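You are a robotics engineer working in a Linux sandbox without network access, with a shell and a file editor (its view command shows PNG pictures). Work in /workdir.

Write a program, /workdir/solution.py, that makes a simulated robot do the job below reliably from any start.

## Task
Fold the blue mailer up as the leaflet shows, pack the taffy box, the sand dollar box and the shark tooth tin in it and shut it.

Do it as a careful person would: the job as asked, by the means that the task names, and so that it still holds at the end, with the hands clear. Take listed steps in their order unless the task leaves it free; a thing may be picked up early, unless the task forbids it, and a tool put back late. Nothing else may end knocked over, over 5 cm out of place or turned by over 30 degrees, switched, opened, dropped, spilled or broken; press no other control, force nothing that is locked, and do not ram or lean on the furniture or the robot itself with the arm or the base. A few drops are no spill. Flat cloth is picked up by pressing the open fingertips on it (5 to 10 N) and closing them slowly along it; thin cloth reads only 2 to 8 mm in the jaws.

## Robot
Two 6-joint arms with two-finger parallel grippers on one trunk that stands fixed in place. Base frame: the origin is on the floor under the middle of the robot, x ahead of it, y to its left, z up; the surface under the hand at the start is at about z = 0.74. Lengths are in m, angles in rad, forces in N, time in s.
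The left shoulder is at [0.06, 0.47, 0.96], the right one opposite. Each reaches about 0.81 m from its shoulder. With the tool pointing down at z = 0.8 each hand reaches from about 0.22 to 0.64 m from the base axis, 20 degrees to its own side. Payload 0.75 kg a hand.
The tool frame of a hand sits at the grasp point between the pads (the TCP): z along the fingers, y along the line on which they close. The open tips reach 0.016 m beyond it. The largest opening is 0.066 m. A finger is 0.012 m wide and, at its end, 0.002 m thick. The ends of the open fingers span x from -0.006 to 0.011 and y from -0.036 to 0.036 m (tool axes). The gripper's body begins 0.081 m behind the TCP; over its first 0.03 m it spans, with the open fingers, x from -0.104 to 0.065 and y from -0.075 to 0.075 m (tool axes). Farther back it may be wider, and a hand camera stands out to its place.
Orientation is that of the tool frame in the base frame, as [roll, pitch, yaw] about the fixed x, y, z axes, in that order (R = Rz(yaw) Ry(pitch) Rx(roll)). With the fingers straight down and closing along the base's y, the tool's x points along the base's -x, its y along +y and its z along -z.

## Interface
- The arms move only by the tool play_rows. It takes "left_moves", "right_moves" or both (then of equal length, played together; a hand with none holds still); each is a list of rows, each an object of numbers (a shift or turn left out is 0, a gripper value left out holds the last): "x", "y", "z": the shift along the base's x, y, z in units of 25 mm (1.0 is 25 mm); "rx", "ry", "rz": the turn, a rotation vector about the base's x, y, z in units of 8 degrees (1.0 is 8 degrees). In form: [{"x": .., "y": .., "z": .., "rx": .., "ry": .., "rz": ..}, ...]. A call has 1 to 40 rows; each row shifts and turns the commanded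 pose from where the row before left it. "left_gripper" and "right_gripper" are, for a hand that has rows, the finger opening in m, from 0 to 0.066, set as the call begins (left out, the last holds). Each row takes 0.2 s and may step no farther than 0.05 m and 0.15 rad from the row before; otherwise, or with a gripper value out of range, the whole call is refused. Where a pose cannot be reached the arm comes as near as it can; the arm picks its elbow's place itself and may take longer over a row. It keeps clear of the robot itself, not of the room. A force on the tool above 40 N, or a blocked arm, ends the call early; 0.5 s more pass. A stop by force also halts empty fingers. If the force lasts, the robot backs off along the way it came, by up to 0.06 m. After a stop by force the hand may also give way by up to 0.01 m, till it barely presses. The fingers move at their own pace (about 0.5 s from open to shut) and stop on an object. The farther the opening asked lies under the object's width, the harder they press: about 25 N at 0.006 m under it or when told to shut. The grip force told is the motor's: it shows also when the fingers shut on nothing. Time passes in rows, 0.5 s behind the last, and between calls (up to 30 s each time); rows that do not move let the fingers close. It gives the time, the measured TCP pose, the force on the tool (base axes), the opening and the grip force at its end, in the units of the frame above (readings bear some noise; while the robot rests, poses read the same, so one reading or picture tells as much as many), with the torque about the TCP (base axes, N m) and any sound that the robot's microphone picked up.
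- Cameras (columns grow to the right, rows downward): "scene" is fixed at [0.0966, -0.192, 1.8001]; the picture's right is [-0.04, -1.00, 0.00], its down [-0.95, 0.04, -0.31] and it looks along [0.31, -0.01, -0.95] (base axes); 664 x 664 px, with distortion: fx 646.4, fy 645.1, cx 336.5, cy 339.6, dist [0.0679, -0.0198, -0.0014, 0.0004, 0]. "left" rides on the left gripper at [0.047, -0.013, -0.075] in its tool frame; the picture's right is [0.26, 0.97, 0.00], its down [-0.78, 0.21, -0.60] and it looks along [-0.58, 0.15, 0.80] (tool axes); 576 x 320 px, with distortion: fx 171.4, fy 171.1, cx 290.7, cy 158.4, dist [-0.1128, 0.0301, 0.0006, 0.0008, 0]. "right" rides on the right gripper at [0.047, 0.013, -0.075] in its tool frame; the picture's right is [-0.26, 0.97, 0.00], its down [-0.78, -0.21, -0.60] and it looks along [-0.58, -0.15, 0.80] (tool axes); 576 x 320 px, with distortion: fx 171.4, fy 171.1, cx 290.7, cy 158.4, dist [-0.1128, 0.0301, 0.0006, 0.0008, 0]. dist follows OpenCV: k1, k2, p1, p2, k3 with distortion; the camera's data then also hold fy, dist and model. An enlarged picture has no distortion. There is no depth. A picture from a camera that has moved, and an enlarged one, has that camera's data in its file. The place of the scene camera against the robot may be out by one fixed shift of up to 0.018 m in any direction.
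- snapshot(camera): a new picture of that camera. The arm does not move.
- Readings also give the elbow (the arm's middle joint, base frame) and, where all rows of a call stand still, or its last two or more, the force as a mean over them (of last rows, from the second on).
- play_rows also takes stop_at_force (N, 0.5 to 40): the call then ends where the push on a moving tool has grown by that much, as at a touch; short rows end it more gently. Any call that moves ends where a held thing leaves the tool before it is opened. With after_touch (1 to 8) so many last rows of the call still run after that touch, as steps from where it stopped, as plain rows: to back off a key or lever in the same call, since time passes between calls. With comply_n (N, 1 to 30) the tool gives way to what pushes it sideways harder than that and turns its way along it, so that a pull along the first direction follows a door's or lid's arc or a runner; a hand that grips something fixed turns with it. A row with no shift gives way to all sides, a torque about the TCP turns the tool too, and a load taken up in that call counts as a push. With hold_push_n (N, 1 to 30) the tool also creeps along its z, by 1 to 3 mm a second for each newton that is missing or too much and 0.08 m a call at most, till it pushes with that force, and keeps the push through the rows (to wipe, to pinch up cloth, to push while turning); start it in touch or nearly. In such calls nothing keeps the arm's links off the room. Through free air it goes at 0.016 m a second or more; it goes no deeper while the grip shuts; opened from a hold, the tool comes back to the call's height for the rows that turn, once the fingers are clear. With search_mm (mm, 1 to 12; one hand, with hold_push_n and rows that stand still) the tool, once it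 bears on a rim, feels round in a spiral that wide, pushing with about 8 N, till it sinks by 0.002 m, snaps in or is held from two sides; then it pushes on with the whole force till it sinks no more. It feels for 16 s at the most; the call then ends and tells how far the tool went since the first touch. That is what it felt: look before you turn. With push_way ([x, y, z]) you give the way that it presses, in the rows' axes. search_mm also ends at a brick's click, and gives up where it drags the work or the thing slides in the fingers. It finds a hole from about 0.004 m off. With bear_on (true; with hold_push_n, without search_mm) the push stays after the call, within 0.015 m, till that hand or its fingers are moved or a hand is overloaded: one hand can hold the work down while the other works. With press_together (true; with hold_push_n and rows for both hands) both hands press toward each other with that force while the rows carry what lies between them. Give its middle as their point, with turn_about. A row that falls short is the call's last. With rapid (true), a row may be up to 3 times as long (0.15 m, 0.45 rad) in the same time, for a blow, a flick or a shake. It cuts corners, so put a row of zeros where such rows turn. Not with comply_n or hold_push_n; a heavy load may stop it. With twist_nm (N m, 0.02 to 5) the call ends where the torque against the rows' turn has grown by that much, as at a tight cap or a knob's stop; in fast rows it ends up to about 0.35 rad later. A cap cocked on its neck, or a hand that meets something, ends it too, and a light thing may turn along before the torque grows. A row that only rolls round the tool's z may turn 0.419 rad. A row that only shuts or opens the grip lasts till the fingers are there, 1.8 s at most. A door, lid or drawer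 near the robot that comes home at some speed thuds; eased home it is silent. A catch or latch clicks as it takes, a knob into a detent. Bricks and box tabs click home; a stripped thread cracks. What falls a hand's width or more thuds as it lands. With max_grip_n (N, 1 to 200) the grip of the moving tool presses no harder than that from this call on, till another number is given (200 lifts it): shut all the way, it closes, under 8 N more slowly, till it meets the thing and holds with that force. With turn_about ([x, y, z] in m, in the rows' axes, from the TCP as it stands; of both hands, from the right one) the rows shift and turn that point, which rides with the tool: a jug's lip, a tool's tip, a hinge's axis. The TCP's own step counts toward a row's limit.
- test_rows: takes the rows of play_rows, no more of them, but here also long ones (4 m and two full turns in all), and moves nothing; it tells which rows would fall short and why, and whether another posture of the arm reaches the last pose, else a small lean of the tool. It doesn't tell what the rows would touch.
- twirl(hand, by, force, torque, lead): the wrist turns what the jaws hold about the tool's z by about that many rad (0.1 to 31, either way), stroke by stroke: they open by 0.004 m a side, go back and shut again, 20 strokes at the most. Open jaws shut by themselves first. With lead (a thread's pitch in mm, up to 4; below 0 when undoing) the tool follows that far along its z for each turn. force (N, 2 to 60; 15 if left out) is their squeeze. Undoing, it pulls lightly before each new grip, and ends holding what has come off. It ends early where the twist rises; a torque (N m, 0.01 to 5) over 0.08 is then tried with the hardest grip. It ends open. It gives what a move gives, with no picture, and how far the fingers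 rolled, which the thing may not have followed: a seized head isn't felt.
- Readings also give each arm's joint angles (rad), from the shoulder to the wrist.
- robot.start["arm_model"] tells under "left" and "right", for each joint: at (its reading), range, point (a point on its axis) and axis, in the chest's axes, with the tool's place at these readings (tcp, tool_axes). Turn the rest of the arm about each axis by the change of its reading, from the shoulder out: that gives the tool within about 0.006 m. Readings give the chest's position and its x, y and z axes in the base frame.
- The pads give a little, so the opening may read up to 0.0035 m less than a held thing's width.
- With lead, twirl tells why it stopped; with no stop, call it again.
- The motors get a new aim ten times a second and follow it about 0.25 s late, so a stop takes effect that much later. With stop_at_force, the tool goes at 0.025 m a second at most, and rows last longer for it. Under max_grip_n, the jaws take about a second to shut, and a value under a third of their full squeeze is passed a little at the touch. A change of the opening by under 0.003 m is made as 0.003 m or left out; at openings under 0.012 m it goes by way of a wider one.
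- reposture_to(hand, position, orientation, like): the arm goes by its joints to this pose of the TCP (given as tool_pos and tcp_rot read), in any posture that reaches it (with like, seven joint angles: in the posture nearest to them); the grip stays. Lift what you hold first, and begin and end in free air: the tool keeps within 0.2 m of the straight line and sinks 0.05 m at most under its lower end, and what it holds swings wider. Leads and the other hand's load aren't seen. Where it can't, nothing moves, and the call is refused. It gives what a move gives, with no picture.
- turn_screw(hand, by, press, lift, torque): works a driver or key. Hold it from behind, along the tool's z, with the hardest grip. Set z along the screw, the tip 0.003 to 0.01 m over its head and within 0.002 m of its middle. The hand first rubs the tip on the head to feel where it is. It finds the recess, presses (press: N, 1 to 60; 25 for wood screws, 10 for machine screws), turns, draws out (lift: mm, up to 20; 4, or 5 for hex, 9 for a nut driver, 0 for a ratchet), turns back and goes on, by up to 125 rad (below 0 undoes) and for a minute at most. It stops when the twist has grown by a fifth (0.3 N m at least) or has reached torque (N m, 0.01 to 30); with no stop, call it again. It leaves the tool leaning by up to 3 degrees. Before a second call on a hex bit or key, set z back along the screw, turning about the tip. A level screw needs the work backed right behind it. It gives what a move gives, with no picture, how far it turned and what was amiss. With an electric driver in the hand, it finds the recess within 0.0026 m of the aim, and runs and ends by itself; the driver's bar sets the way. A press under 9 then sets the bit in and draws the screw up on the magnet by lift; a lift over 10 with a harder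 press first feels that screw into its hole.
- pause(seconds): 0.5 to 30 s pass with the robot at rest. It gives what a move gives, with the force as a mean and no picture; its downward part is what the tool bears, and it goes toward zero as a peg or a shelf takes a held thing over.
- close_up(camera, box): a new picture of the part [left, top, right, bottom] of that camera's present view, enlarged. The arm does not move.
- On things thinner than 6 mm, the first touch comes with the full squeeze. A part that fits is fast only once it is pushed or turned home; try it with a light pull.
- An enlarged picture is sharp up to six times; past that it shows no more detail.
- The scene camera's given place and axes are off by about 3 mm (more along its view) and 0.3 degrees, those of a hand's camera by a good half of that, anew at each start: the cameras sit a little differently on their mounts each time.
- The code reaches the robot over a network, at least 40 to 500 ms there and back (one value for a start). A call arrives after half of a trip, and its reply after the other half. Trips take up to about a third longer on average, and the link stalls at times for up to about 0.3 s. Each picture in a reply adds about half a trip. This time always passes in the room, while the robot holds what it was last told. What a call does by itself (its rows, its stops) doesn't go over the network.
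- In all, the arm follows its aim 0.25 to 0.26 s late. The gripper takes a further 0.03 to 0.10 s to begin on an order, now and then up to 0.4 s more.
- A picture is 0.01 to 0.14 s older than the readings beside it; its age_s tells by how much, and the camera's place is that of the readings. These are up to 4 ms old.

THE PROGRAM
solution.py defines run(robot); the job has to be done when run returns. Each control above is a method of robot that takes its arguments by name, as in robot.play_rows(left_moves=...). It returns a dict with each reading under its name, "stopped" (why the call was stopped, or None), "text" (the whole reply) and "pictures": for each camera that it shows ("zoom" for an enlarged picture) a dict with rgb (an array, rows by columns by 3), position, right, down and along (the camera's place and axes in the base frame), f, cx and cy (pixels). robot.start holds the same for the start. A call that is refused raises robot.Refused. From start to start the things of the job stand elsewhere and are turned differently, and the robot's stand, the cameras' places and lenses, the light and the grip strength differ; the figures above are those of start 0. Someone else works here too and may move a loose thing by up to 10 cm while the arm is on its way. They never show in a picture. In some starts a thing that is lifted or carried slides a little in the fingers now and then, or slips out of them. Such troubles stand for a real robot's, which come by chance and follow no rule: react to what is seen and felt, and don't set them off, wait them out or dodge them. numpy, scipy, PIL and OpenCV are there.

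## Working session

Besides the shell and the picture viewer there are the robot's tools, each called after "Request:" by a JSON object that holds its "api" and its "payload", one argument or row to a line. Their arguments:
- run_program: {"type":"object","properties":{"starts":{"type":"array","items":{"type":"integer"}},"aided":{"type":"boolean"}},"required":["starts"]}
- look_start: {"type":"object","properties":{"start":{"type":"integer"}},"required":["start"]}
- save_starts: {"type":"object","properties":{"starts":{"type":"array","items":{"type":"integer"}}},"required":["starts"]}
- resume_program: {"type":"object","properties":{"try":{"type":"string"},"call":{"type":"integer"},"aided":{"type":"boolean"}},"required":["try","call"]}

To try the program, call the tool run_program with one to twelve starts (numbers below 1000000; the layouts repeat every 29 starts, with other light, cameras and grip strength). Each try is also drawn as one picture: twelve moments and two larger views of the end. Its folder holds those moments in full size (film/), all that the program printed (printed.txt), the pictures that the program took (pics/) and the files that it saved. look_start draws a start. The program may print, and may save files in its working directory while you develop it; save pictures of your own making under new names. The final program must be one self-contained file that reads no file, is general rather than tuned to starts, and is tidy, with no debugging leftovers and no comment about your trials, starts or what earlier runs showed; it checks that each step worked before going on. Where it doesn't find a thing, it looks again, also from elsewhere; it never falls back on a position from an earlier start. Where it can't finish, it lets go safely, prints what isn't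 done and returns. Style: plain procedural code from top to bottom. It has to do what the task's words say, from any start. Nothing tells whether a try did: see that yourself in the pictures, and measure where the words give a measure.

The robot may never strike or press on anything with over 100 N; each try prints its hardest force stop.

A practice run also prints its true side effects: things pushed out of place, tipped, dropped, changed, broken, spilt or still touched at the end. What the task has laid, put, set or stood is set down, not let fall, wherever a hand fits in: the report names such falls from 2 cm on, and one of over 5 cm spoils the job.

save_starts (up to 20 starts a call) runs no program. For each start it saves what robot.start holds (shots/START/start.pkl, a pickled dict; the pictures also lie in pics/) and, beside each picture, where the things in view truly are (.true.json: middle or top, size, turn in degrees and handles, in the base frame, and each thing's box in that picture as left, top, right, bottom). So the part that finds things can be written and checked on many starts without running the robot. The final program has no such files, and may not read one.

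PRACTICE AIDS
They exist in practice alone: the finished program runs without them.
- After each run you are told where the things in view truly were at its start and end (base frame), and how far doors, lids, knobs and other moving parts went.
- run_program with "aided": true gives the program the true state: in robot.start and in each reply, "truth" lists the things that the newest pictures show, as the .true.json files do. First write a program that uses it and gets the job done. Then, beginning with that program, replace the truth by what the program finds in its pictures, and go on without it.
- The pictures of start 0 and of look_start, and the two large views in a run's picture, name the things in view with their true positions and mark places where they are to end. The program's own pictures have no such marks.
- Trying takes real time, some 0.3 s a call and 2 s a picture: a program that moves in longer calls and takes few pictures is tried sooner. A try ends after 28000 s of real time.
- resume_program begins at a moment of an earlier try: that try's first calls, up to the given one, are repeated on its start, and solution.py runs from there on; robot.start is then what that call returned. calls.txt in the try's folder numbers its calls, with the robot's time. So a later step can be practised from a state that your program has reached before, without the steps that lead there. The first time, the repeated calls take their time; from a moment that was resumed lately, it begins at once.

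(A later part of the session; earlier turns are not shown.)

```bash
cd /workdir && cat act.py
```

```text
SHUT_TIP = (3, 0, 15)
WORK = np.array([0.385, 0, TABLE])


def at(point, R, tip=SHUT_TIP, push=(0, 0, 0)):
    """Way point with the tool's point tip at a point of the mailer's frame (both mm); R and push in its axes."""
    centre, M = S["box"]
    return centre + M @ (np.array(point, float) - R @ tip) / 1000, M @ R, M @ np.array(push, float)


def local(p):
    return S["box"][1].T @ (p - S["box"][0]) * 1000


def tip_at(hand, tip=SHUT_TIP):
    p, R = where(hand)
    return local(p + R @ tip / 1000)


def heading(azimuth, elevation):
    a, e = np.radians([azimuth, elevation])
    return np.array([np.cos(a) * np.cos(e), np.sin(a) * np.cos(e), -np.sin(e)])


def chisel(azimuth, elevation, side):
    """Fingers one behind the other; the camera is on their left (side 1) or right (side -1)."""
    return aim(heading(azimuth, elevation), side * heading(azimuth + 90, 0))


def rear_tip(side, width):
    return 3, -side * (500 * width + 0.5), 15


def glide(goals, grip=None):
    """Go through free air, by the joints, without sinking under the straight line."""
    for hand in S["adrift"] & set(goals):
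        swing(hand, *raised(where(hand), 0.03))
    paths = {}
    spans = {hand: (S["arm"][hand]["q"], joints_for(hand, *goal[:2])) for hand, goal in goals.items()}
    n = 2 + int(max(np.abs(b - a).max() for a, b in spans.values()) / 0.11)
    for hand, (a, b) in spans.items():
        poses = [true_pose(hand, a + (b - a) * t) for t in np.linspace(0, 1, n + 1)]
        line = np.linspace(poses[0][0][2], poses[-1][0][2], n + 1)
        paths[hand] = [(p + UP * max(0, z - p[2]), R) for (p, R), z in zip(poses, line)][1:]
    return move(paths, step=0.045, turn=0.14, grip=grip)


def press(paths, **options):
    """A move against the work, which a stop by force merely cuts short."""
    try:
        move(paths, **options)
    except Upset:
        pass


def raised(pose, height):
    return pose[0] + UP * height, pose[1]


def rise(hand, height=0.07, back=0.0):
    p, R = where(hand)
    if len(S["arm"][hand]["goal"]) > 2 and np.any(S["arm"][hand]["goal"][2]):
        move({hand: [(p + UP * 0.002, R)]})
    trim(hand)
    move({hand: [(p + UP * height - R[:, 2] * back, R)]})


def glance(expected=None):
    """Make sure that the mailer still lies about where it was last seen."""
    centre, M = S["box"]
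    look(expected)
    if np.linalg.norm(S["box"][0] - centre) > 0.015 or abs(yaw_of(S["box"][1] @ M.T)) > 6:
        raise Upset("the mailer has moved")


def hold(hand, point, R, height=0.08):
    """Press on the mailer with the shut fingers."""
    S["holder"] = hand
    glide({hand: raised(at(point, R), height)}, grip={hand: 0})
    glance()
    move({hand: [raised(at(point, R), 0.008)]})
    trim(hand)
    move({hand: [at(point, R, push=-force * UP) for force in (0, 2.5, 7, 12, 17)]}, step=0.004)
    show('hold', hand)  #dev


def arc(hinge, out, radius, degrees):
    a = np.radians(degrees)
    return np.array([*hinge, 1.5]) + radius * (np.cos(a) * np.array([*out, 0]) + np.sin(a) * UP)


def wait(seconds):
    order("pause", seconds=seconds)


def on_flap(hinge, out, degrees, radius, R, tip=SHUT_TIP, force=0, inward=0, gap=1.5):
    """Way point with the fingertip pushing on the outer face of a flap that stands at that angle."""
    a, o = np.radians(degrees), np.array([*out, 0.0])
    along, across = np.cos(a) * o + np.sin(a) * UP, np.cos(a) * UP - np.sin(a) * o
    return at(arc(hinge, out, radius, degrees) - gap * across, R, tip, force * across - inward * along)


def jaws(hand, width, force=200):
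    return order("play_rows", **{hand + "_moves": [{}], hand + "_gripper": width}, max_grip_n=force)[hand + "_grip_width"]
```

```bash
cd /workdir && cat fold.py
```

```text
def slide_blank(goal):
    """Press on two flat spots of the blank and slide it toward a pose."""
    centre, M = S["box"]
    spin = rotvec(goal[1] @ M.T)
    spots = [(0, -85, 3), (0, 100, 3), (0, 170, 3)] \
        + [(s * u, v, 3) for s in (-1, 1) for u, v in ((120, 0), (105, -80), (105, 80), (60, 150))]
    flat = lambda v: abs(v) < 50 or S["angles"].get("back" if v > 0 else "front", 0) < 20
    spots = np.array([spot for spot in spots if flat(spot[1])]) / 1000
    paths = {}
    for hand, s in SIDE.items():
        spot = spots[np.linalg.norm(spots @ (rot(spin / 2) @ M).T - (0, 0.13 * s, 0), axis=1).argmin()]
        track = np.array([centre + t * (goal[0] - centre) + rot(t * spin) @ M @ spot for t in np.linspace(0, 1, 9)])
        choices = [aim(heading(-azimuth * s, elevation), -UP) for azimuth, elevation in grid((70, 85, 100), (65, 73))]
        R = min(choices, key=lambda R: max(strain(hand, p + height * UP, R) for p in track for height in (0.015, 0.075)))
        paths[hand] = [(p - R @ (0.008, 0, 0.015), R, 4 * way / max(np.linalg.norm(way), 0.001) - 8 * UP)
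                       for p, way in zip(track, np.gradient(track, axis=0))]
    glide({hand: raised(path[0], 0.06) for hand, path in paths.items()}, grip={hand: 0 for hand in SIDE})
    move({hand: [raised(path[0], 0.008)] for hand, path in paths.items()})
    trim(*SIDE)
    move({hand: [(*path[0][:2], -force * UP) for force in (0, 4, 8)] for hand, path in paths.items()})
    slip = {hand: (where(hand)[0] - path[0][0]) * (1, 1, 0) for hand, path in paths.items()}
    move({hand: [(p + slip[hand], R, push) for p, R, push in path] for hand, path in paths.items()}, step=0.012)
    S["box"] = goal
    for hand in SIDE: show('slid', hand)  #dev
    for _ in range(3):
        miss = {hand: (path[-1][0] + slip[hand] - where(hand)[0]) * (1, 1, 0) for hand, path in paths.items()}
        if max(map(np.linalg.norm, miss.values())) < 0.004:
            break
        now = {hand: S["arm"][hand]["goal"] for hand in SIDE}
        move({hand: [(p + miss[hand], R, push)] for hand, (p, R, push) in now.items()}, step=0.006)
    move({hand: [raised(where(hand), 0.003), raised(where(hand), 0.06)] for hand in SIDE})


def lay_out():
    """Turn the blank so that its front points at one arm and its lid at the other; returns these two."""
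    side = 1 if abs(yaw_of(S["box"][1])) > 135 else -1
    goal = np.array([0.39, 0.04 * side, TABLE]), about("z", 90 + 90 * side)
    slack = 1.6 if S["angles"] else 1
    for _ in range(8):
        turn = yaw_of(goal[1] @ S["box"][1].T)
        log('  to turn %.0f' % turn, ((goal[0] - S['box'][0]) * 1e3).round())  #dev
        if abs(turn) < 5 * slack and np.linalg.norm(S["box"][0] - goal[0]) < 0.013 * slack:
            return ("left", "right")[::side]
        if abs(turn) > 50:
            slide_blank((np.array([0.36, 0.03, TABLE]), about("z", 50 * np.sign(turn)) @ S["box"][1]))
        else:
            slide_blank((goal[0], about("z", np.clip(0.2 * turn, -5, 5)) @ goal[1]))
        look()
    raise Upset("the blank doesn't slide")


def pry(hand, hinge, out, radius, side, force, lift, degrees, bow=0):
    """Raise a flat flap by the friction of a fingertip on its edge, till its crease keeps some of the bend."""
    o = np.array([*out, 0.0])
    R, tip = chisel(np.degrees(np.arctan2(-o[1], -o[0])), 80, side), rear_tip(side, OPEN)
    edge = np.array([*hinge, 0]) + radius * o
    glide({hand: at(edge + 6 * o + 50 * UP, R, tip)}, grip={hand: OPEN})
    glance()
    move({hand: [at(edge + 6 * o + 7 * UP, R, tip)]})
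    trim(hand)
    move({hand: [at(edge + 5 * o, R, tip, -k * UP) for k in (1, 4, 1.5)]
          + [at(edge, R, tip, -2 * UP - 7 * k * o) for k in (0.3, 0.7, 1)]}, step=0.004)
    show('edge', hand, tip)  #dev
    move({hand: [on_flap(hinge, out, degrees * t, radius - bow * t * t, R, tip, min(1, 0.3 + 2 * t) * lift,
                         min(force, 8 + 16 * t)) for t in (0, 0.12, 0.25, 0.4, 0.55, 0.7, 0.85, 1)]}, step=0.012)
    show('pried', hand, tip)  #dev
    wait(1.5)
    top = tip_at(hand, tip)
    move({hand: [at(top, R, tip), at(top + 15 * o, R, tip), at(edge + 14 * o + 25 * UP, R, tip)]})
    show('let go', hand, tip)  #dev


def slip_under(hand, hinge, out, radius, side, depth):
    """Bring the rear fingertip under the raised edge of a flap."""
    o = np.array([*out, 0.0])
    R, tip = chisel(np.degrees(np.arctan2(-o[1], -o[0])), 45, side), rear_tip(side, 0.036)
    edge = np.array([*hinge, 2.5]) + radius * o
    glide({hand: at(edge + 14 * o + 18 * UP, R, tip)}, grip={hand: 0.036})
    move({hand: [at(edge + 9 * o + 4 * UP, R, tip)]})
    trim(hand)
    move({hand: [at(edge + 5 * o, R, tip), at(edge - 4 * o, R, tip), at(edge - depth * o + UP, R, tip, -2 * o)]}, step=0.004)
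    show('under', hand, tip)  #dev
    return tip


def fold_front():
    """Fold the front wall far over, so that it springs back to upright."""
    front, back = lay_out()
    s = SIDE[front]
    hinge, out = (22 * s, -51.5), (0, -1)
    hold(back, (22 * s, 32, 3), chisel(-90, 50, s))
    if S["angles"].get("front", 0) < 12:
        pry(front, hinge, out, 58, -s, 13, 4.5, 35)
    tip = slip_under(front, hinge, out, 58, -s, 8)
    R = chisel(90, 50, -s)
    move({front: [on_flap(hinge, out, b, 51, R, tip, 4, np.interp(b, (0, 60, 100, 130), (5, 0, 0, 1.2)),
                          np.interp(b, (0, 50), (5, 1.5))) for b in range(15, 140, 10)]
          + [on_flap(hinge, out, 143, 51, R, tip, 8, 2), on_flap(hinge, out, 146, 51, R, tip, 11, 3)]}, step=0.012)
    show('over', front, tip)  #dev
    wait(9)
    show('held', front, tip)  #dev
    move({front: [on_flap(hinge, out, b, 51, R, tip) for b in (125, 105, 85, 65)] + [at((22 * s, -95, 75), R, tip)]}, step=0.02)
    show('back', front, tip)  #dev
    rise(back, 0.1, 0.05)
    rise(front)
    look({"front": 86, "left front ear": -15, "right front ear": -15})
    return S["angles"]["front"] > 81


def fold_back():
    """Raise the back wall by the lid, then fold it far over; the holding hand leans out of the lid's way."""
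    front, back = lay_out()
    s = SIDE[front]
    hinge, out = (0, 51.5), (0, 1)
    lean = lambda elevation: chisel(-90, elevation, s)
    hold(front, (0, -15, 3), chisel(90, 82, -s), 0.09)
    move({front: [at((0, -15, 3), chisel(90, e, -s), push=-17 * UP) for e in (74, 66, 58, 50)]})
    S["angles"]["front"] = 55
    show('leant', front)  #dev
    if S["angles"].get("back", 0) < 18:
        pry(back, hinge, out, 208.8, s, 9, 1.25, 27, 3)
        tip = slip_under(back, hinge, out, 208.8, s, 12)
        move({back: [on_flap(hinge, out, b, r, lean(e), tip, 1.8, 2) for b, r, e in
                     ((5, 193, 45), (12, 185, 40), (20, 180, 38), (35, 180, 38), (50, 180, 48), (65, 180, 60), (78, 180, 64))]})
        show('up', back, tip)  #dev
        wait(1)
        move({back: [on_flap(hinge, out, b, r, lean(e), tip) for b, r, e in ((60, 185, 55), (46, 195, 46), (44, 235, 44))]})
        show('off', back, tip)  #dev
    glide({back: at((0, 270, 70), lean(28))}, grip={back: 0})
    glance({"back": max(27, S["angles"].get("back", 0)), "lid": S["angles"].get("lid", 9)})
    if S["angles"]["back"] < 18:
        raise Upset("the back wall has stayed flat")
    move({back: [at((0, 170, 50), lean(25))]})
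    move({back: [on_flap(hinge, out, b, r, lean(25), force=f) for b, r, f in
                 ((42, 125, 2), (55, 115, 3), (68, 100, 3), (76, 54, 5), (92, 52, 7))]}, step=0.02)
    show('up', back)  #dev
    S["angles"].update(back=70, lid=-15)
    move({back: [on_flap(hinge, out, b, 52, lean(e), force=f, inward=f / 8) for b, e, f in
                 ((105, 27, 7), (118, 30, 10), (130, 35, 12), (141, 40, 13))],
          front: [at((0, -15, 3), chisel(90, 50, -s), push=-f * UP) for f in (15, 11)]}, step=0.007)
    show('over', back)  #dev
    show('holder', front)  #dev
    wait(2.5)
    press({back: [on_flap(hinge, out, 147, 52, lean(42), force=14, inward=2)]}, step=0.002)
    show('more', back)  #dev
    wait(7)
    show('held', back)  #dev
    move({back: [on_flap(hinge, out, b, 50, lean(27), force=f) for b, f in ((130, 6), (110, 2), (90, 0), (70, 0))]
          + [at((0, 170, 45), lean(25)), at((0, 250, 60), lean(25))]}, step=0.02)
    move({front: [at((0, -15, 3), chisel(90, e, -s), push=-8 * UP) for e in (60, 70, 82)]})
    show('upright', front)  #dev
    rise(front, 0.09)
    glide({back: lookout(back)})
    look({"back": 84, "lid": -25, "front": 71, "left back ear": -19, "right back ear": -19})
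    return S["angles"]["back"] > 80


def carry(hand, goal):
    """Take the mailer by its front wall and slide it to a pose."""
    side, wall = -SIDE[hand], S["angles"]["front"]
    R, point = chisel(90, min(wall, 84), side), arc((-30 * side, -51.5), (0, -1), 38, wall)
    glide({hand: raised(at(point, R), 0.06)}, grip={hand: 0.03})
    glance()
    move({hand: [raised(at(point, R), 0.01)]})
    trim(hand)
    move({hand: [at(point, R)]})
    jaws(hand, 0, 12)
    show('gripped', hand)  #dev
    centre, M = S["box"]
    spin, path = rotvec(goal[1] @ M.T), []
    for t in np.linspace(0, 1, 9):
        bow = np.sin(np.pi * t) * abs(spin[2]) * np.array([-0.016, 0.025, 0])
        S["box"] = centre + t * (goal[0] - centre) + bow, rot(t * spin) @ M
        path.append(raised(at(point, R), 0.001))
    move({hand: path + [at(point, R)]}, step=0.02, turn=0.09)
    show('carried', hand)  #dev
    jaws(hand, 0.03)
    move({hand: [raised(at(point, R), 0.1)]})
    glide({hand: lookout(hand)})
    look()


def face_robot():
    """Bring the mailer to where each hand has a side of it, with the lid away from the robot."""
    for _ in range(4):
        turn = yaw_of(about("z", 90) @ S["box"][1])
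        if abs(turn) < 6 and np.linalg.norm(S["box"][0] - WORK) < 0.02:
            return True
        withdraw()
        carry("right" if turn > 0 else "left", (WORK, about("z", -90)))
    raise Upset("the mailer doesn't slide")


def on_ear(s, end, wall, degrees, R, force, height=14):
    a = np.radians(degrees)
    along, across = np.array([s * np.cos(a), 0, np.sin(a)]), np.array([-s * np.sin(a), 0, np.cos(a)])
    Q = about("x", end * wall)
    point = np.array([0, end * 51.5, 1.5]) + Q @ (np.array([s * 84.8, end * height, 0]) + 36 * along - 2.5 * across)
    return at(point, R, push=force * Q @ across)


def fold_ears(hand):
    """Fold the two ears of a side far in; the hands stay at the mailer."""
    s = -SIDE[hand]
    azimuth = 90 + 90 * s
    glide({hand: at((170 * s, 0, 90), chisel(azimuth, 45, s))}, grip={hand: 0})
    hold(OTHER[hand], (35 * s, -3, 3), about("x", 6) @ chisel(azimuth + 180, 62, s))
    glance()
    for end in (-1, 1):
        lean = lambda b: about("x", 14 - 3 * end) @ chisel(azimuth - s * end * np.interp(b, (60, 150), (0, 15)), 46, s)
        move({hand: [at((160 * s, 0, 35), lean(0)), at((160 * s, end * 95, 22), lean(0)), on_ear(s, end, 80, -58, lean(0), 0)]})
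        trim(hand)
        move({hand: [on_ear(s, end, 80, b, lean(b), np.interp(b, (-5, 15), (0, 2.5)), np.interp(b, (55, 95, 146), (12, 19, 10)))
                     for b in (-30, -5, 15, 35, 55, 75, 95, 115, 132, 146)]}, step=0.012)
        show('ear', hand)  #dev
        wait(2)
        move({hand: [on_ear(s, end, 80, b, lean(b), 0, 10) for b in (130, 105, 80, 60)]}, step=0.02)
        show('back', hand)  #dev
    move({hand: [at((160 * s, 20, 70), lean(0))]})
    right_walls(hand)
    rise(OTHER[hand], 0.1)
    withdraw()
    ears = [hand + " front ear", hand + " back ear"]
    look({**dict.fromkeys(ears, 88), "front": 87, "back": 86, "lid": -21})
    return min(S["angles"][ear] for ear in ears) > 65


def right_walls(hand):
    """Push the front and the back wall upright again, while the other hand holds the mailer."""
    s = -SIDE[hand]
    R = about("x", 15) @ chisel(90 + 90 * s, 44, s)
    move({hand: [at((145 * s, -60, 40), R), at((110 * s, -88, 32), R), at((72 * s, -85, 30), R)]})
    move({hand: [at((72 * s, -66, 30), R), at((72 * s, -58, 30), R, push=(0, 2, 0))]}, step=0.008)
    show('front', hand)  #dev
    Q = about("x", 8) @ chisel(90 + 100 * s, 35, s)
    move({hand: [at((74 * s, -75, 30), R), at((140 * s, -75, 45), R), at((160 * s, 30, 100), Q), at((155 * s, 135, 110), Q),
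                 at((104 * s, 135, 110), Q)]})
    move({hand: [at((104 * s, 64, 110), Q)]}, step=0.015)
    show('back', hand)  #dev
    move({hand: [at((104 * s, 105, 110), Q), at((165 * s, 105, 110), Q), at((180 * s, 20, 90), Q)]})
    show('done', hand)  #dev


def on_inner(s, roll, radius, R, tip, force):
    """Way point with the fingertip on a side's inner wall, which is rolled that far over the ears."""
    top, a = np.radians(min(roll, 90)), np.radians(roll)
    along, across = np.array([-s * np.sin(a), 0, np.cos(a)]), np.array([-s * np.cos(a), 0, -np.sin(a)])
    hinge = np.array([s * (88.3 - 6.8 * np.sin(top)), 0, 59.5 + 6.8 * np.cos(top)])
    return at(hinge + radius * along - 2 * across, R, tip, force * across)


def fold_side(hand):
    """Raise a side's outer wall, roll its inner wall over the ears and press the tab into its slot."""
    s, other = -SIDE[hand], OTHER[hand]
    lean = lambda elevation: about("x", np.interp(elevation, (45, 66), (0, 16))) @ chisel(90 + 90 * s, elevation, s)
    hinge, out = (88.3 * s, -22), (s, 0)
    hold(other, (-12 * s, -5, 3), about("x", 6) @ chisel(270 + 90 * s, 66, s))
    pry(hand, (146.3 * s, -22), out, 62.5, s, 9, 2.9, 44, 0.5)
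    tip = slip_under(hand, hinge, out, 120.5, s, 12)
    move({hand: [on_flap(hinge, out, b, r, lean(e), tip, 2) for b, r, e in
                 ((8, 106, 45), (20, 102, 42), (35, 100, 40), (50, 100, 40), (65, 100, 45), (80, 100, 50), (98, 100, 55))]},
         step=0.02)
    show('up', hand, tip)  #dev
    move({hand: [on_flap(hinge, out, b, r, lean(e), tip) for b, r, e in
                 ((80, 106, 50), (60, 108, 45), (45, 112, 42), (38, 140, 42))]})
    tip = rear_tip(-s, 0.048)
    move({hand: [at((205 * s, 0, 70), lean(50), tip), at((170 * s, 0, 62), lean(50), tip)]}, grip={hand: 0.048})
    show('off', hand, tip)  #dev
    glance({hand + " outer wall": 39, hand + " inner wall": 15})
    if S["angles"][hand + " outer wall"] < 20:
        raise Upset("the side wall has stayed flat")
    trim(hand)
    move({hand: [on_flap((88.3 * s, 0), out, b, r, lean(50), tip, 2) for b, r in ((45, 90), (60, 84), (75, 80), (85, 80))]})
    show('o85', hand, tip)  #dev
    move({hand: [on_inner(s, roll, r, lean(e), tip, 7) for roll, r, e in
                 ((30, 15, 50), (55, 15, 55), (80, 15, 60), (102, 16, 66))]}, step=0.01, turn=0.06)
    show('roll102', hand, tip)  #dev
    rise(other, 0.05, 0.1)
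    move({hand: [on_inner(s, roll, r, lean(e), tip, f) for roll, r, e, f in
                 ((108, 26, 78, 5), (114, 38, 90, 4), (122, 43, 90, 3), (130, 48, 90, 3))]}, step=0.01, turn=0.06)
    show('roll130', hand, tip)  #dev
    for width, u, w in ((0.039, 73, 25), (0.03, 77, 22), (0.021, 81, 19), (0.012, 85, 18)):
        press({hand: [at((u * s, 0, w), lean(90), push=-2 * UP)] * 2}, grip={hand: width}, max_grip_n=24)
        show('pinch', hand)  #dev
    seated = seat_tab(hand, lean(90))
    withdraw()
    S["angles"].update({hand + part: 90 for part in (" front ear", " back ear", " wall top", " inner wall")}, front=89, back=89)
    look({hand + " outer wall": 90})
    return seated and S["angles"][hand + " outer wall"] > 80


def seat_tab(hand, R):
    """Squeeze the rolled wall, then draw the eased fingers down it till the tab clicks into its slot."""
    s = -SIDE[hand]
    S["heard"].clear()
    for _ in range(3):
        jaws(hand, 0)
        show('hard', hand)  #dev
        press({hand: [at((85 * s, 0, 17), R, push=-k * UP) for k in (6, 12, 17)]}, step=0.005)
        press({hand: [at((85 * s, 0, 16), R, push=-17 * UP)] * 8}, grip={hand: 0.0052})
        show('eased', hand)  #dev
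        press({hand: [at((85 * s, 0, 14), R)]})
        jaws(hand, 0.024)
        if any("click" in line for line in S["heard"]):
            break
        move({hand: [at((85 * s, 0, 17), R)]})
    move({hand: [at((85 * s, 0, 100), R)]}, grip={hand: 0.04})
    show('off', hand)  #dev
    return any("click" in line for line in S["heard"])
```

```bash
cd /workdir && cat lid.py main.py start.py dev.py tail.py mk
```

```text
LID_HINGE = np.array([0, 52.5, 59.5])


def spoke(degrees):
    """Direction in the mailer's frame, counted from backward over upward to forward."""
    return np.array([0, np.cos(np.radians(degrees)), np.sin(np.radians(degrees))])


def lid_angle():
    return S["angles"]["back"] + S["angles"]["lid"]


def hold_floor(hand):
    s = SIDE[hand]
    hold(hand, (20 * s, -8, 3), about("x", 8) @ chisel(90 - 90 * s, 70, s), 0.085)


def crease_tuck(hand):
    """Pinch the tuck flap from the side and roll it over."""
    s = -SIDE[hand]

    def pose(u, tilt, tuck, force=0):
        lid = lid_angle() + tilt
        point = LID_HINGE + 99.6 * spoke(lid) + 22 * spoke(lid + tuck) + [u * s, 0, 0]
        return at(point, aim((-s, 0, 0), spoke(lid + tuck)), push=-force * spoke(lid + 90))

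    hold_floor(OTHER[hand])
    glide({hand: pose(150, 0, S["angles"].get("tuck", 0))}, grip={hand: 0.05})
    glance({"lid": S["angles"]["lid"], "tuck": S["angles"].get("tuck", 0)})
    tuck = S["angles"]["tuck"]
    move({hand: [pose(80, 0, tuck)]})
    trim(hand)
    move({hand: [pose(59, 0, tuck)]}, step=0.01)
    jaws(hand, 0)
    show('pinched', hand)  #dev
    move({hand: [pose(59, min(b / 4, 4), b, min(b / 8, 2)) for b in np.linspace(tuck, 120, 13)]})
    show('rolled', hand)  #dev
    wait(2)
    move({hand: [pose(59, 2, b) for b in range(110, 59, -10)]})
    jaws(hand, 0.02)
    move({hand: [pose(150, 2, 60)]})
    show('off', hand)  #dev
    rise(OTHER[hand], 0.11)
    withdraw()
    look({"lid": -22, "tuck": 60})
    return S["angles"]["tuck"] > 40


def fold_wing(hand):
    """Push a wing of the lid far over, from behind."""
    s = -SIDE[hand]
    u = np.array([s, 0, 0])

    def pose(wing, force, tilt, d=33):
        w, normal = np.radians(wing), spoke(lid_angle() + tilt + 90)
        along, across = np.cos(w) * u + np.sin(w) * normal, np.cos(w) * normal - np.sin(w) * u
        R = about("x", 10) @ chisel(90 + 90 * s + s * np.interp(wing, (0, 90, 165), (15, 0, -20)), 28, s)
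        point = LID_HINGE + 77 * u + 39 * spoke(lid_angle() + tilt) + d * along - (2 + 4 * abs(np.cos(w))) * across
        return at(point, R, push=force * across)

    hold_floor(OTHER[hand])
    glide({hand: pose(-20, 0, -10, 100)}, grip={hand: 0})
    move({hand: [pose(-25, 0, 0, 40)]})
    trim(hand)
    move({hand: [pose(*a) for a in ((0, 1, 0), (18, 5, 10), (40, 5, 9), (65, 5, 6), (90, 5, 1), (110, 5, -5), (130, 5, -12),
                                    (150, 6, -18), (160, 5, -20))]}, step=0.008)
    show('wing', hand)  #dev
    wait(3)
    move({hand: [pose(*a) for a in ((145, 3, -15), (120, 1, -8), (95, 0, -3), (70, 0, 0), (50, 0, 0, 70))]}, step=0.02)
    show('off', hand)  #dev
    rise(OTHER[hand], 0.11)
    withdraw()
    look({"lid": -25, hand + " wing": 96})
    return S["angles"][hand + " wing"] > 80


def hold_wall(hand):
    """Press on a side wall with one fingertip; the other lies against its outer face."""
    s = -SIDE[hand]
    R, tip = about("x", 8) @ chisel(90 + 90 * s, 45, s), (3, s * 4.5, 15.5)
    pose = lambda u, w, force=0: at((u * s, 0, w), R, tip, (-0.08 * force * s, 0, -force))
    S["holder"] = hand
    glide({hand: pose(125, 110)}, grip={hand: 0.009})
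    glance()
    move({hand: [pose(98, 66)]})
    trim(hand)
    move({hand: [pose(90, 64), pose(82, 64)] + [pose(82, 61, force) for force in (0, 3, 7, 12, 18)]}, step=0.004)
    show('holding', hand, tip)  #dev


def push_lid(hand, end):
    """Push the lid over to that angle, keep it there a while and follow it back."""
    s, start = -SIDE[hand], lid_angle()
    lean = lambda b: about("x", np.interp(b, (60, 150), (-25, 5))) @ chisel(90 + 90 * s, np.interp(b, (60, 150), (32, 72)), s)
    pose = lambda b, force: at(LID_HINGE + np.interp(b, (60, 130), (92, 85)) * spoke(b)
                               - np.interp(b, (60, 130), (12, 3)) * spoke(b + 90), lean(b), push=force * spoke(b + 90))
    p, R, _ = pose(start - 10, 0)
    glide({hand: (p - np.interp(start, (60, 130), (0.1, 0.03)) * R[:, 2], R)}, grip={hand: 0})
    move({hand: [(p, R)]})
    move({hand: [pose(b, np.interp(b, (175, 183), (3, 8))) for b in np.linspace(start, end, 12)]}, step=0.012)
    show('lid', hand)  #dev
    wait(5)
    move({hand: [pose(b, 0) for b in np.linspace(160, max(100, start - 15), 5)]}, step=0.02)
    show('up', hand)  #dev
    rise(hand, 0.03, np.interp(start, (60, 130), (0.1, 0.03)))


def tuck_in(hand):
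    """Bend the tuck flap in with the lower finger, and lower it behind the front wall."""
    s, lid, tuck = SIDE[hand], lid_angle(), S["angles"]["tuck"]
    R, tip = chisel(90 - 12 * s, 68, -s), rear_tip(-s, 0.057)

    def pose(lid, tuck, force=0, drag=0):
        along, across = spoke(lid + tuck), spoke(lid + tuck + 90)
        point = LID_HINGE + (25 * s, 0, 0) + 99.6 * spoke(lid) + 37 * along - 2 * across
        return at(point, R, tip, force * across - drag * along)

    glide({hand: pose(lid - 16, tuck)}, grip={hand: 0.057})
    move({hand: [pose(lid - 6, tuck)]})
    trim(hand)
    for a in ((lid + 2, tuck, 0.5), (135, 76, 3, 1), (138, 90, 5, 1), (141, 103, 6.5), (143, 116, 7.5), (150, 116, 7, -1),
              (157, 114, 6, -2)):
        move({hand: [pose(*a)]}, step=0.012)
        show('tuck%d/%d' % a[:2], hand, tip)  #dev
    move({hand: [pose(158, 104), at((25 * s, -62, 72), R, tip), at((25 * s, -70, 120), R, tip)]}, step=0.012)
    show('off', hand, tip)  #dev


def shut():
    """Shut the lid once with its tuck flap outside, which sets its crease; then tuck the flap in and press it home."""
    hold_wall("right")
    if lid_angle() < 125:
        push_lid("left", 175)
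        glance({"lid": 51, "tuck": 56})
    if lid_angle() > 115 and S["angles"]["tuck"] < 85:
        tuck_in("left")
        look({"lid": 66, "tuck": 102})
    if lid_angle() > 140 and S["angles"]["tuck"] > 80:
        push_lid("left", 184)
    rise("right", 0.05, 0.05)
    withdraw()
    wait(10)
    look({"lid": 91, "tuck": 89})
    return lid_angle() > 174 and S["angles"]["tuck"] > 76


def let_go():
    """Take the hands off whatever they touch and out of the way; a held item goes back to where it lay."""
    held, S["held"] = S["held"], None
    for hand in sorted(SIDE, key=lambda hand: hand == S["holder"]):
        rest_here(hand, S["arm"][hand]["command"])
        if held and held[1] == hand and in_fingers(*held[:2]):
            rise(hand, max(0.01, TABLE + 0.1 - where(hand)[0][2]))
            put_down(*held)
        elif where(hand)[0][2] < TABLE + 0.2:
            jaws(hand, min(OPEN, S["reply"][hand + "_grip_width"] + 0.008))
            rise(hand, 0.02, 0.08)
    withdraw()


def insist(what, *steps):
    """Do the steps till the last one tells that they have worked."""
    if skip(): return  #dev
    upset = False
    for _ in range(5):
        log('STEP', what)  #dev
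        try:
            if upset:
                let_go()
                look({name: S["angles"][name] for name in loose_hinges()})
            upset = False
            if [step() for step in steps][-1]:
                ckpt(what)  #dev
                return
            log('NOT DONE', what)  #dev
        except Upset as trouble:
            log('UPSET', what, trouble)  #dev
            print(what + ":", trouble)
            upset = True
    raise GiveUp(what)


def find_all():
    S["views"] = [coloured(view) for view in find_blank()]
    for name in ITEMS:
        S["items"][name] = find_item(name, S["views"], REGION)
        log(' ', name, itemoff(name))  #dev
    S["were"] = {name: locate(name)[0] for name in ITEMS}
    return True


def run(robot):
    resume(robot)  #dev
    try:
        insist("finding the things", find_all)
        for name in sorted(ITEMS, key=lambda name: S["were"][name][0]):
            insist("setting the " + name + " aside", lambda: park(name))
        insist("laying the blank out", withdraw, look, lay_out)
        insist("folding the front wall", fold_front)
        insist("folding the back wall", fold_back)
        for hand in ("right", "left"):
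            insist("folding the " + hand + " ears", face_robot, lambda: fold_ears(hand))
        for hand in SIDE:
            insist("folding the " + hand + " side", face_robot, lambda: fold_side(hand))
        insist("creasing the tuck flap", face_robot, lambda: crease_tuck("left"))
        for hand in SIDE:
            insist("folding the " + hand + " wing", face_robot, lambda: fold_wing(hand))
        for name in ITEMS:
            insist("packing the " + name, face_robot, lambda: pack(name))
        insist("shutting the lid", face_robot, shut)
    except (GiveUp, robot.Refused) as trouble:
        log('GIVE UP', trouble)  #dev
        print("Not done:", trouble)
        let_go()


def begin(robot):
    S.update(robot=robot, reply=robot.start, arm={}, adrift=set(SIDE), heard=[], angles={}, items={}, held=None, holder=None,
             error={"left": np.zeros(18), "right": np.zeros(18), "scene": np.zeros(6)})
    S["scene"] = as_view("scene", robot.start["pictures"]["scene"])
    for hand in SIDE:
        rest_here(hand, read_pose(hand))


def lookout(hand, lean=30):
    """High over the hand's own side of the table, with its camera turned toward the middle."""
    s = SIDE[hand]
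    R = aim(heading(-90 * s, 90 - lean), (0, s, 0))
    return np.array([0.39, 0.36 * s, 1.16]) + 0.2 * R[:, 2], R


def withdraw(lean=30):
    glide({hand: lookout(hand, lean) for hand in SIDE}, grip={hand: OPEN for hand in SIDE})


def survey(leans=(-14, 10, 30)):
    views = []
    for lean in leans:
        withdraw(lean)
        wait(0.5)
        views += [hand_view(hand) for hand in SIDE]
    return views + [scene_view(np.array([0.44, 0, TABLE]), 1.1)]


def close_views(hand):
    """Views of the flat blank from poses of the hand that are spread widely."""
    s, random, views = SIDE[hand], np.random.default_rng(1), []
    middle = np.clip(S["box"][0] + S["box"][1] @ (0, 0.04, 0), (0.36, -0.06, 0), (0.4, 0.06, 1))
    while len(views) < 9:
        p = middle + random.uniform((-0.08, 0.04 * s - 0.1, 0.06), (0.08, 0.04 * s + 0.1, 0.13))
        lean = np.radians(random.uniform(0, 40)) * heading(random.uniform(0, 360), 0)
        R = rot(lean) @ about("z", -s * random.uniform(-15, 85)) @ DOWN
        q = inverse(hand, p, R)
        if q[2] > 0.3 and 0.45 < q[4] < 2 and abs(q[3]) < 1.4 and abs(q[5]) < 2.3 and 0.28 < p[0] - 0.2 * R[0, 2] < 0.5:
            glide({hand: (p, R)})
            wait(0.5)
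            views.append(hand_view(hand))
    glide({hand: lookout(hand)})
    return views


def find_blank():
    """Find the blank and calibrate the arms and the cameras on it."""
    for _ in range(3):
        views = survey()
        S["box"] = search_mailer([corrected(view) for view in views], {}, (0.38, 0), 0.25, range(-180, 180, 15))
        if len(calibrate(views, (0.03, 0.025, 0.02, 0.012, 0.008, 0.005))[0]) < 300:
            continue
        for hand in SIDE:
            rest_here(hand, S["arm"][hand]["command"])
            views += close_views(hand)
        keep('cal', views)  #dev
        miss, matches = calibrate(views, (0.03, 0.025, 0.02, 0.015, 0.012, 0.008, 0.005, 0.003, 0.003))
        for hand in SIDE:
            rest_here(hand, S["arm"][hand]["command"])
        S['gauge'] = flat_truth(S['robot'].T)[0] - S['box'][0] if S['robot'].T else 0  #dev
        log('cal', offby(), np.median(miss).round(2), (miss > 1.5).mean().round(3), sorted(len(m[0]) for m in matches)[:5])  #dev
        if np.median(miss) < 0.55 and sum(len(match[0]) < 30 for match in matches) <= 3:
            return views[:7]
    raise GiveUp("finding the blank")
import pickle, os, glob, time
np.set_printoptions(precision=4,suppress=True,linewidth=200)
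ASSIST=False; UNTIL=None
class Done(Exception): pass
def log(*a):
    with open('log.txt','a') as f: print(*a,file=f)
class Counted:
    def __init__(s,r,n=0): s.r=r; s.n=n; s.start=r.start; s.Refused=r.Refused; s.last=None; s.T={x['name']:dict(x,n=n) for x in r.start.get('truth',[])}
    def __getattr__(s,k):
        f=getattr(s.r,k)
        def g(**kw):
            s.n+=1; r=f(**kw); s.last=r; s.T.update({x['name']:dict(x,n=s.n) for x in r.get('truth',[])})
            if r.get('stopped'): log('  STOP call',s.n,r['stopped'][:110])
            for line in r.get('text','').split('\n'):
                if any(w in line.lower() for w in ('sound','click','heard','thud','microph')): log('  TEXT',s.n,line[:140])
            for q in r:
                if 'out of reach' in q: log('  SHORT call',s.n,q[:5],r[q])
            return r
        return g
def ckpt(name):
    if 'DRY' in globals(): return
    wait(.5); S['stage']=S.get('stage',0)+1
    d={k:v for k,v in S.items() if k not in('robot','scene','views')}; d['n']=S['robot'].n; d['T']=S['robot'].T; d['scene']=slim(S['scene']); d['views']=[slim(v) for v in S.get('views',[])]
    r=S['reply']; pickle.dump(d,open('ck_%d_%.1f_%.3f.pkl'%(d['n'],r['clock'],r['left_tool_pos'][0]),'wb')); log('CKPT',name,d['n'],'t=%.0f'%r['clock'])
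    if UNTIL and UNTIL in name: raise Done
def resume(robot):
    """begin, or pick up the checkpoint that matches robot.start"""
    r=robot.start
    if r.get('clock',0)<1: begin(Counted(robot)); S['skip']=0; return
    fs=sorted(glob.glob('/workdir/runs/*/ck_*_%.1f_%.3f.pkl'%(r['clock'],r['left_tool_pos'][0])))
    if not fs:
        fs=[f for f in sorted(glob.glob('/workdir/runs/*/ck_*_*_%.3f.pkl'%r['left_tool_pos'][0])) if abs(float(f.split('_')[-2])-r['clock'])<3]
    d=pickle.load(open(fs[-1],'rb')); S.update(d); S['robot']=Counted(robot,d['n']); S['robot'].T=d['T']; S['reply']=r; S['skip']=d['stage']
    S['views']=[coloured(as_view(v['name'],v)|({'q':v['q']} if 'q' in v else {})) for v in d['views']]; log('RESUMED',fs[-1])
def skip():
    S['skip']-=1; return S['skip']>=0
def tdict(r): return {x['name']:x for x in r.get('truth',[])}
UV={'':(0,0),' right inner wall':(181.3,0),' left inner wall':(-181.3,0),' right wall top':(149.8,0),' left wall top':(-149.8,0),' right outer wall':(117.4,0),' left outer wall':(-117.4,0),' left front ear':(-107.3,-79.1),' right front ear':(107.3,-79.1),' left back ear':(-107.3,79.1),' right back ear':(107.3,79.1)}
def flat_truth(T):
    m=T['blue mailer']
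    k=[n for n in UV if 'blue mailer'+n in T and T['blue mailer'+n].get('n')==m.get('n') and T['blue mailer'+n]['centre'][2]<.7445 and abs(T['blue mailer'+n].get('now',0))<3]
    if len(k)<4: return np.array([*m['centre'][:2],.74]),about('z',m['yaw'])
    A=np.array([UV[n] for n in k])/1000@[1,1j]; B=np.array([T['blue mailer'+n]['centre'][:2] for n in k])@[1,1j]
    a=np.angle(((B-B.mean())*np.conj(A-A.mean())).sum()); c=B.mean()-A.mean()*np.exp(1j*a)
    return np.array([c.real,c.imag,.74]),about('z',np.degrees(a))
SHORT={'front wall':'F','back wall':'B','lid':'Lid','tuck flap':'Tuck'}; MINE={'front':'F','back':'B','lid':'Lid','tuck':'Tuck'}
for s_,n_ in (('l','left'),('r','right')):
    for a_,b_ in (('front ear','FE'),('back ear','BE'),('outer wall','O'),('wall top','T'),('inner wall','I'),('lid wing','W')): SHORT[n_+' '+a_]=s_+b_; MINE[n_+' '+a_.replace('lid ','')]=s_+b_
def tangles(T=None):
    return {SHORT[n[12:]]:t['now'] for n,t in (S['robot'].T if T is None else T).items() if 'now' in t and n[12:] in SHORT}
def boxoff():
    T=S['robot'].T
    if 'blue mailer' not in T: return np.zeros(3)
    c,M=flat_truth(T); return np.r_[local(c-S.get('gauge',0))[:2],(yaw_of(M)-yaw_of(S['box'][1])+180)%360-180]
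def offby(): return 'box(%.0f %.0f y%.0f)'%tuple(boxoff())
def changes():
    A=tangles(); old=S.get('shown',{}); d={k:v for k,v in A.items() if abs(v-old.get(k,0))>2.5}; S['shown']={**old,**d}
    return ' '.join('%s=%.0f'%kv for kv in sorted(d.items()))
def show(tag,h,tip=(3,0,15)):
    tip=np.array(tip)/1000; p,R=where(h); g,Rg=S['arm'][h]['goal'][:2]; r=S['reply']; m=S['robot'].T.get('blue mailer',{})
    log('  ',tag,h[0],'tip',local(p+R@tip).round().astype(int),'d',(local(p+R@tip)-local(g+Rg@tip)).round().astype(int),'F',(S['box'][1].T@r[h+'_contact_force']).round().astype(int),'w%.0f'%(r[h+'_grip_width']*1e3),offby(),'t%s'%m['tilt'] if m.get('tilt') else '',changes())
def slim(v): return {k:x for k,x in v.items() if not (isinstance(x,np.ndarray) and x.shape==v['rgb'].shape[:2])}
def keep(name,views,**more):
    S['k']=S.get('k',0)+1
    pickle.dump(dict(views=[slim(v) for v in views],box=S.get('box'),angles=dict(S['angles']),error=dict(S['error']),truth=dict(S['robot'].T),gauge=S.get('gauge',0),n=S['robot'].n,**more),open('v%02d_%s.pkl'%(S['k'],name),'wb'))
def report(box,misfits,changed,loose):
    names=changed+[n for n in loose if n not in changed]
    A=tangles(); d=boxoff(); moved=local(box[0])[:2]
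    err={n:S['angles'].get(n,0)-A[MINE[n]] for n in S['angles'] if MINE[n] in A}
    bad=bool(A) and (np.hypot(*d[:2])>6 or abs(d[2])>3 or any(abs(err.get(n,0))>15 for n in changed))
    log('  LOOK %d'%S['k'],'FAIL'*int(bad),'err(%.1f %.1f y%.1f)'%tuple(d),'moved %.0f'%np.hypot(*moved),'mis',' '.join('%.3g'%m for m in misfits),' '.join('%s=%.0f(%+.0f)'%(MINE[n],S['angles'][n],err.get(n,np.nan)) for n in names if n in changed or abs(err.get(n,0))>6))
    if bad and ASSIST:
        c,M=flat_truth(S['robot'].T); S['box']=c-S['gauge'],M; S['angles'].update({n:A[MINE[n]] for n in S['angles'] if MINE[n] in A})
def itemoff(name):
    t=S['robot'].T.get(name); f=S['items'].get(name)
    if not t or not f: return 'no truth' if f else 'NOT FOUND'
    p=180 if name==TAFFY else 90
    return 'err %s y%.0f'%(((np.array(t['centre'])-S['gauge']-f[0])[:2]*1e3).round(),0 if name==TIN else (t['yaw']-f[1]+p/2)%p-p/2)
def truthof(name):
    t=S['robot'].T.get(name)
    if not t: return ''
    c,M=flat_truth(S['robot'].T); return 'at %s yaw %.0f tilt %s'%((M.T@(np.array(t['centre'])-c)*1e3).round(),(t.get('yaw',0)-yaw_of(M)+45)%90-45,t.get('tilt'))


_run=run
def run(robot):
    try: _run(robot)
    except Done: return
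    if 'DRY' not in globals(): S['robot'].pause(seconds=30); look(); log('END',tangles().get('Lid'),tangles().get('Tuck'))
#!/bin/bash
cd /workdir; cat "$@" > solution.py; python3 -m py_compile solution.py
```

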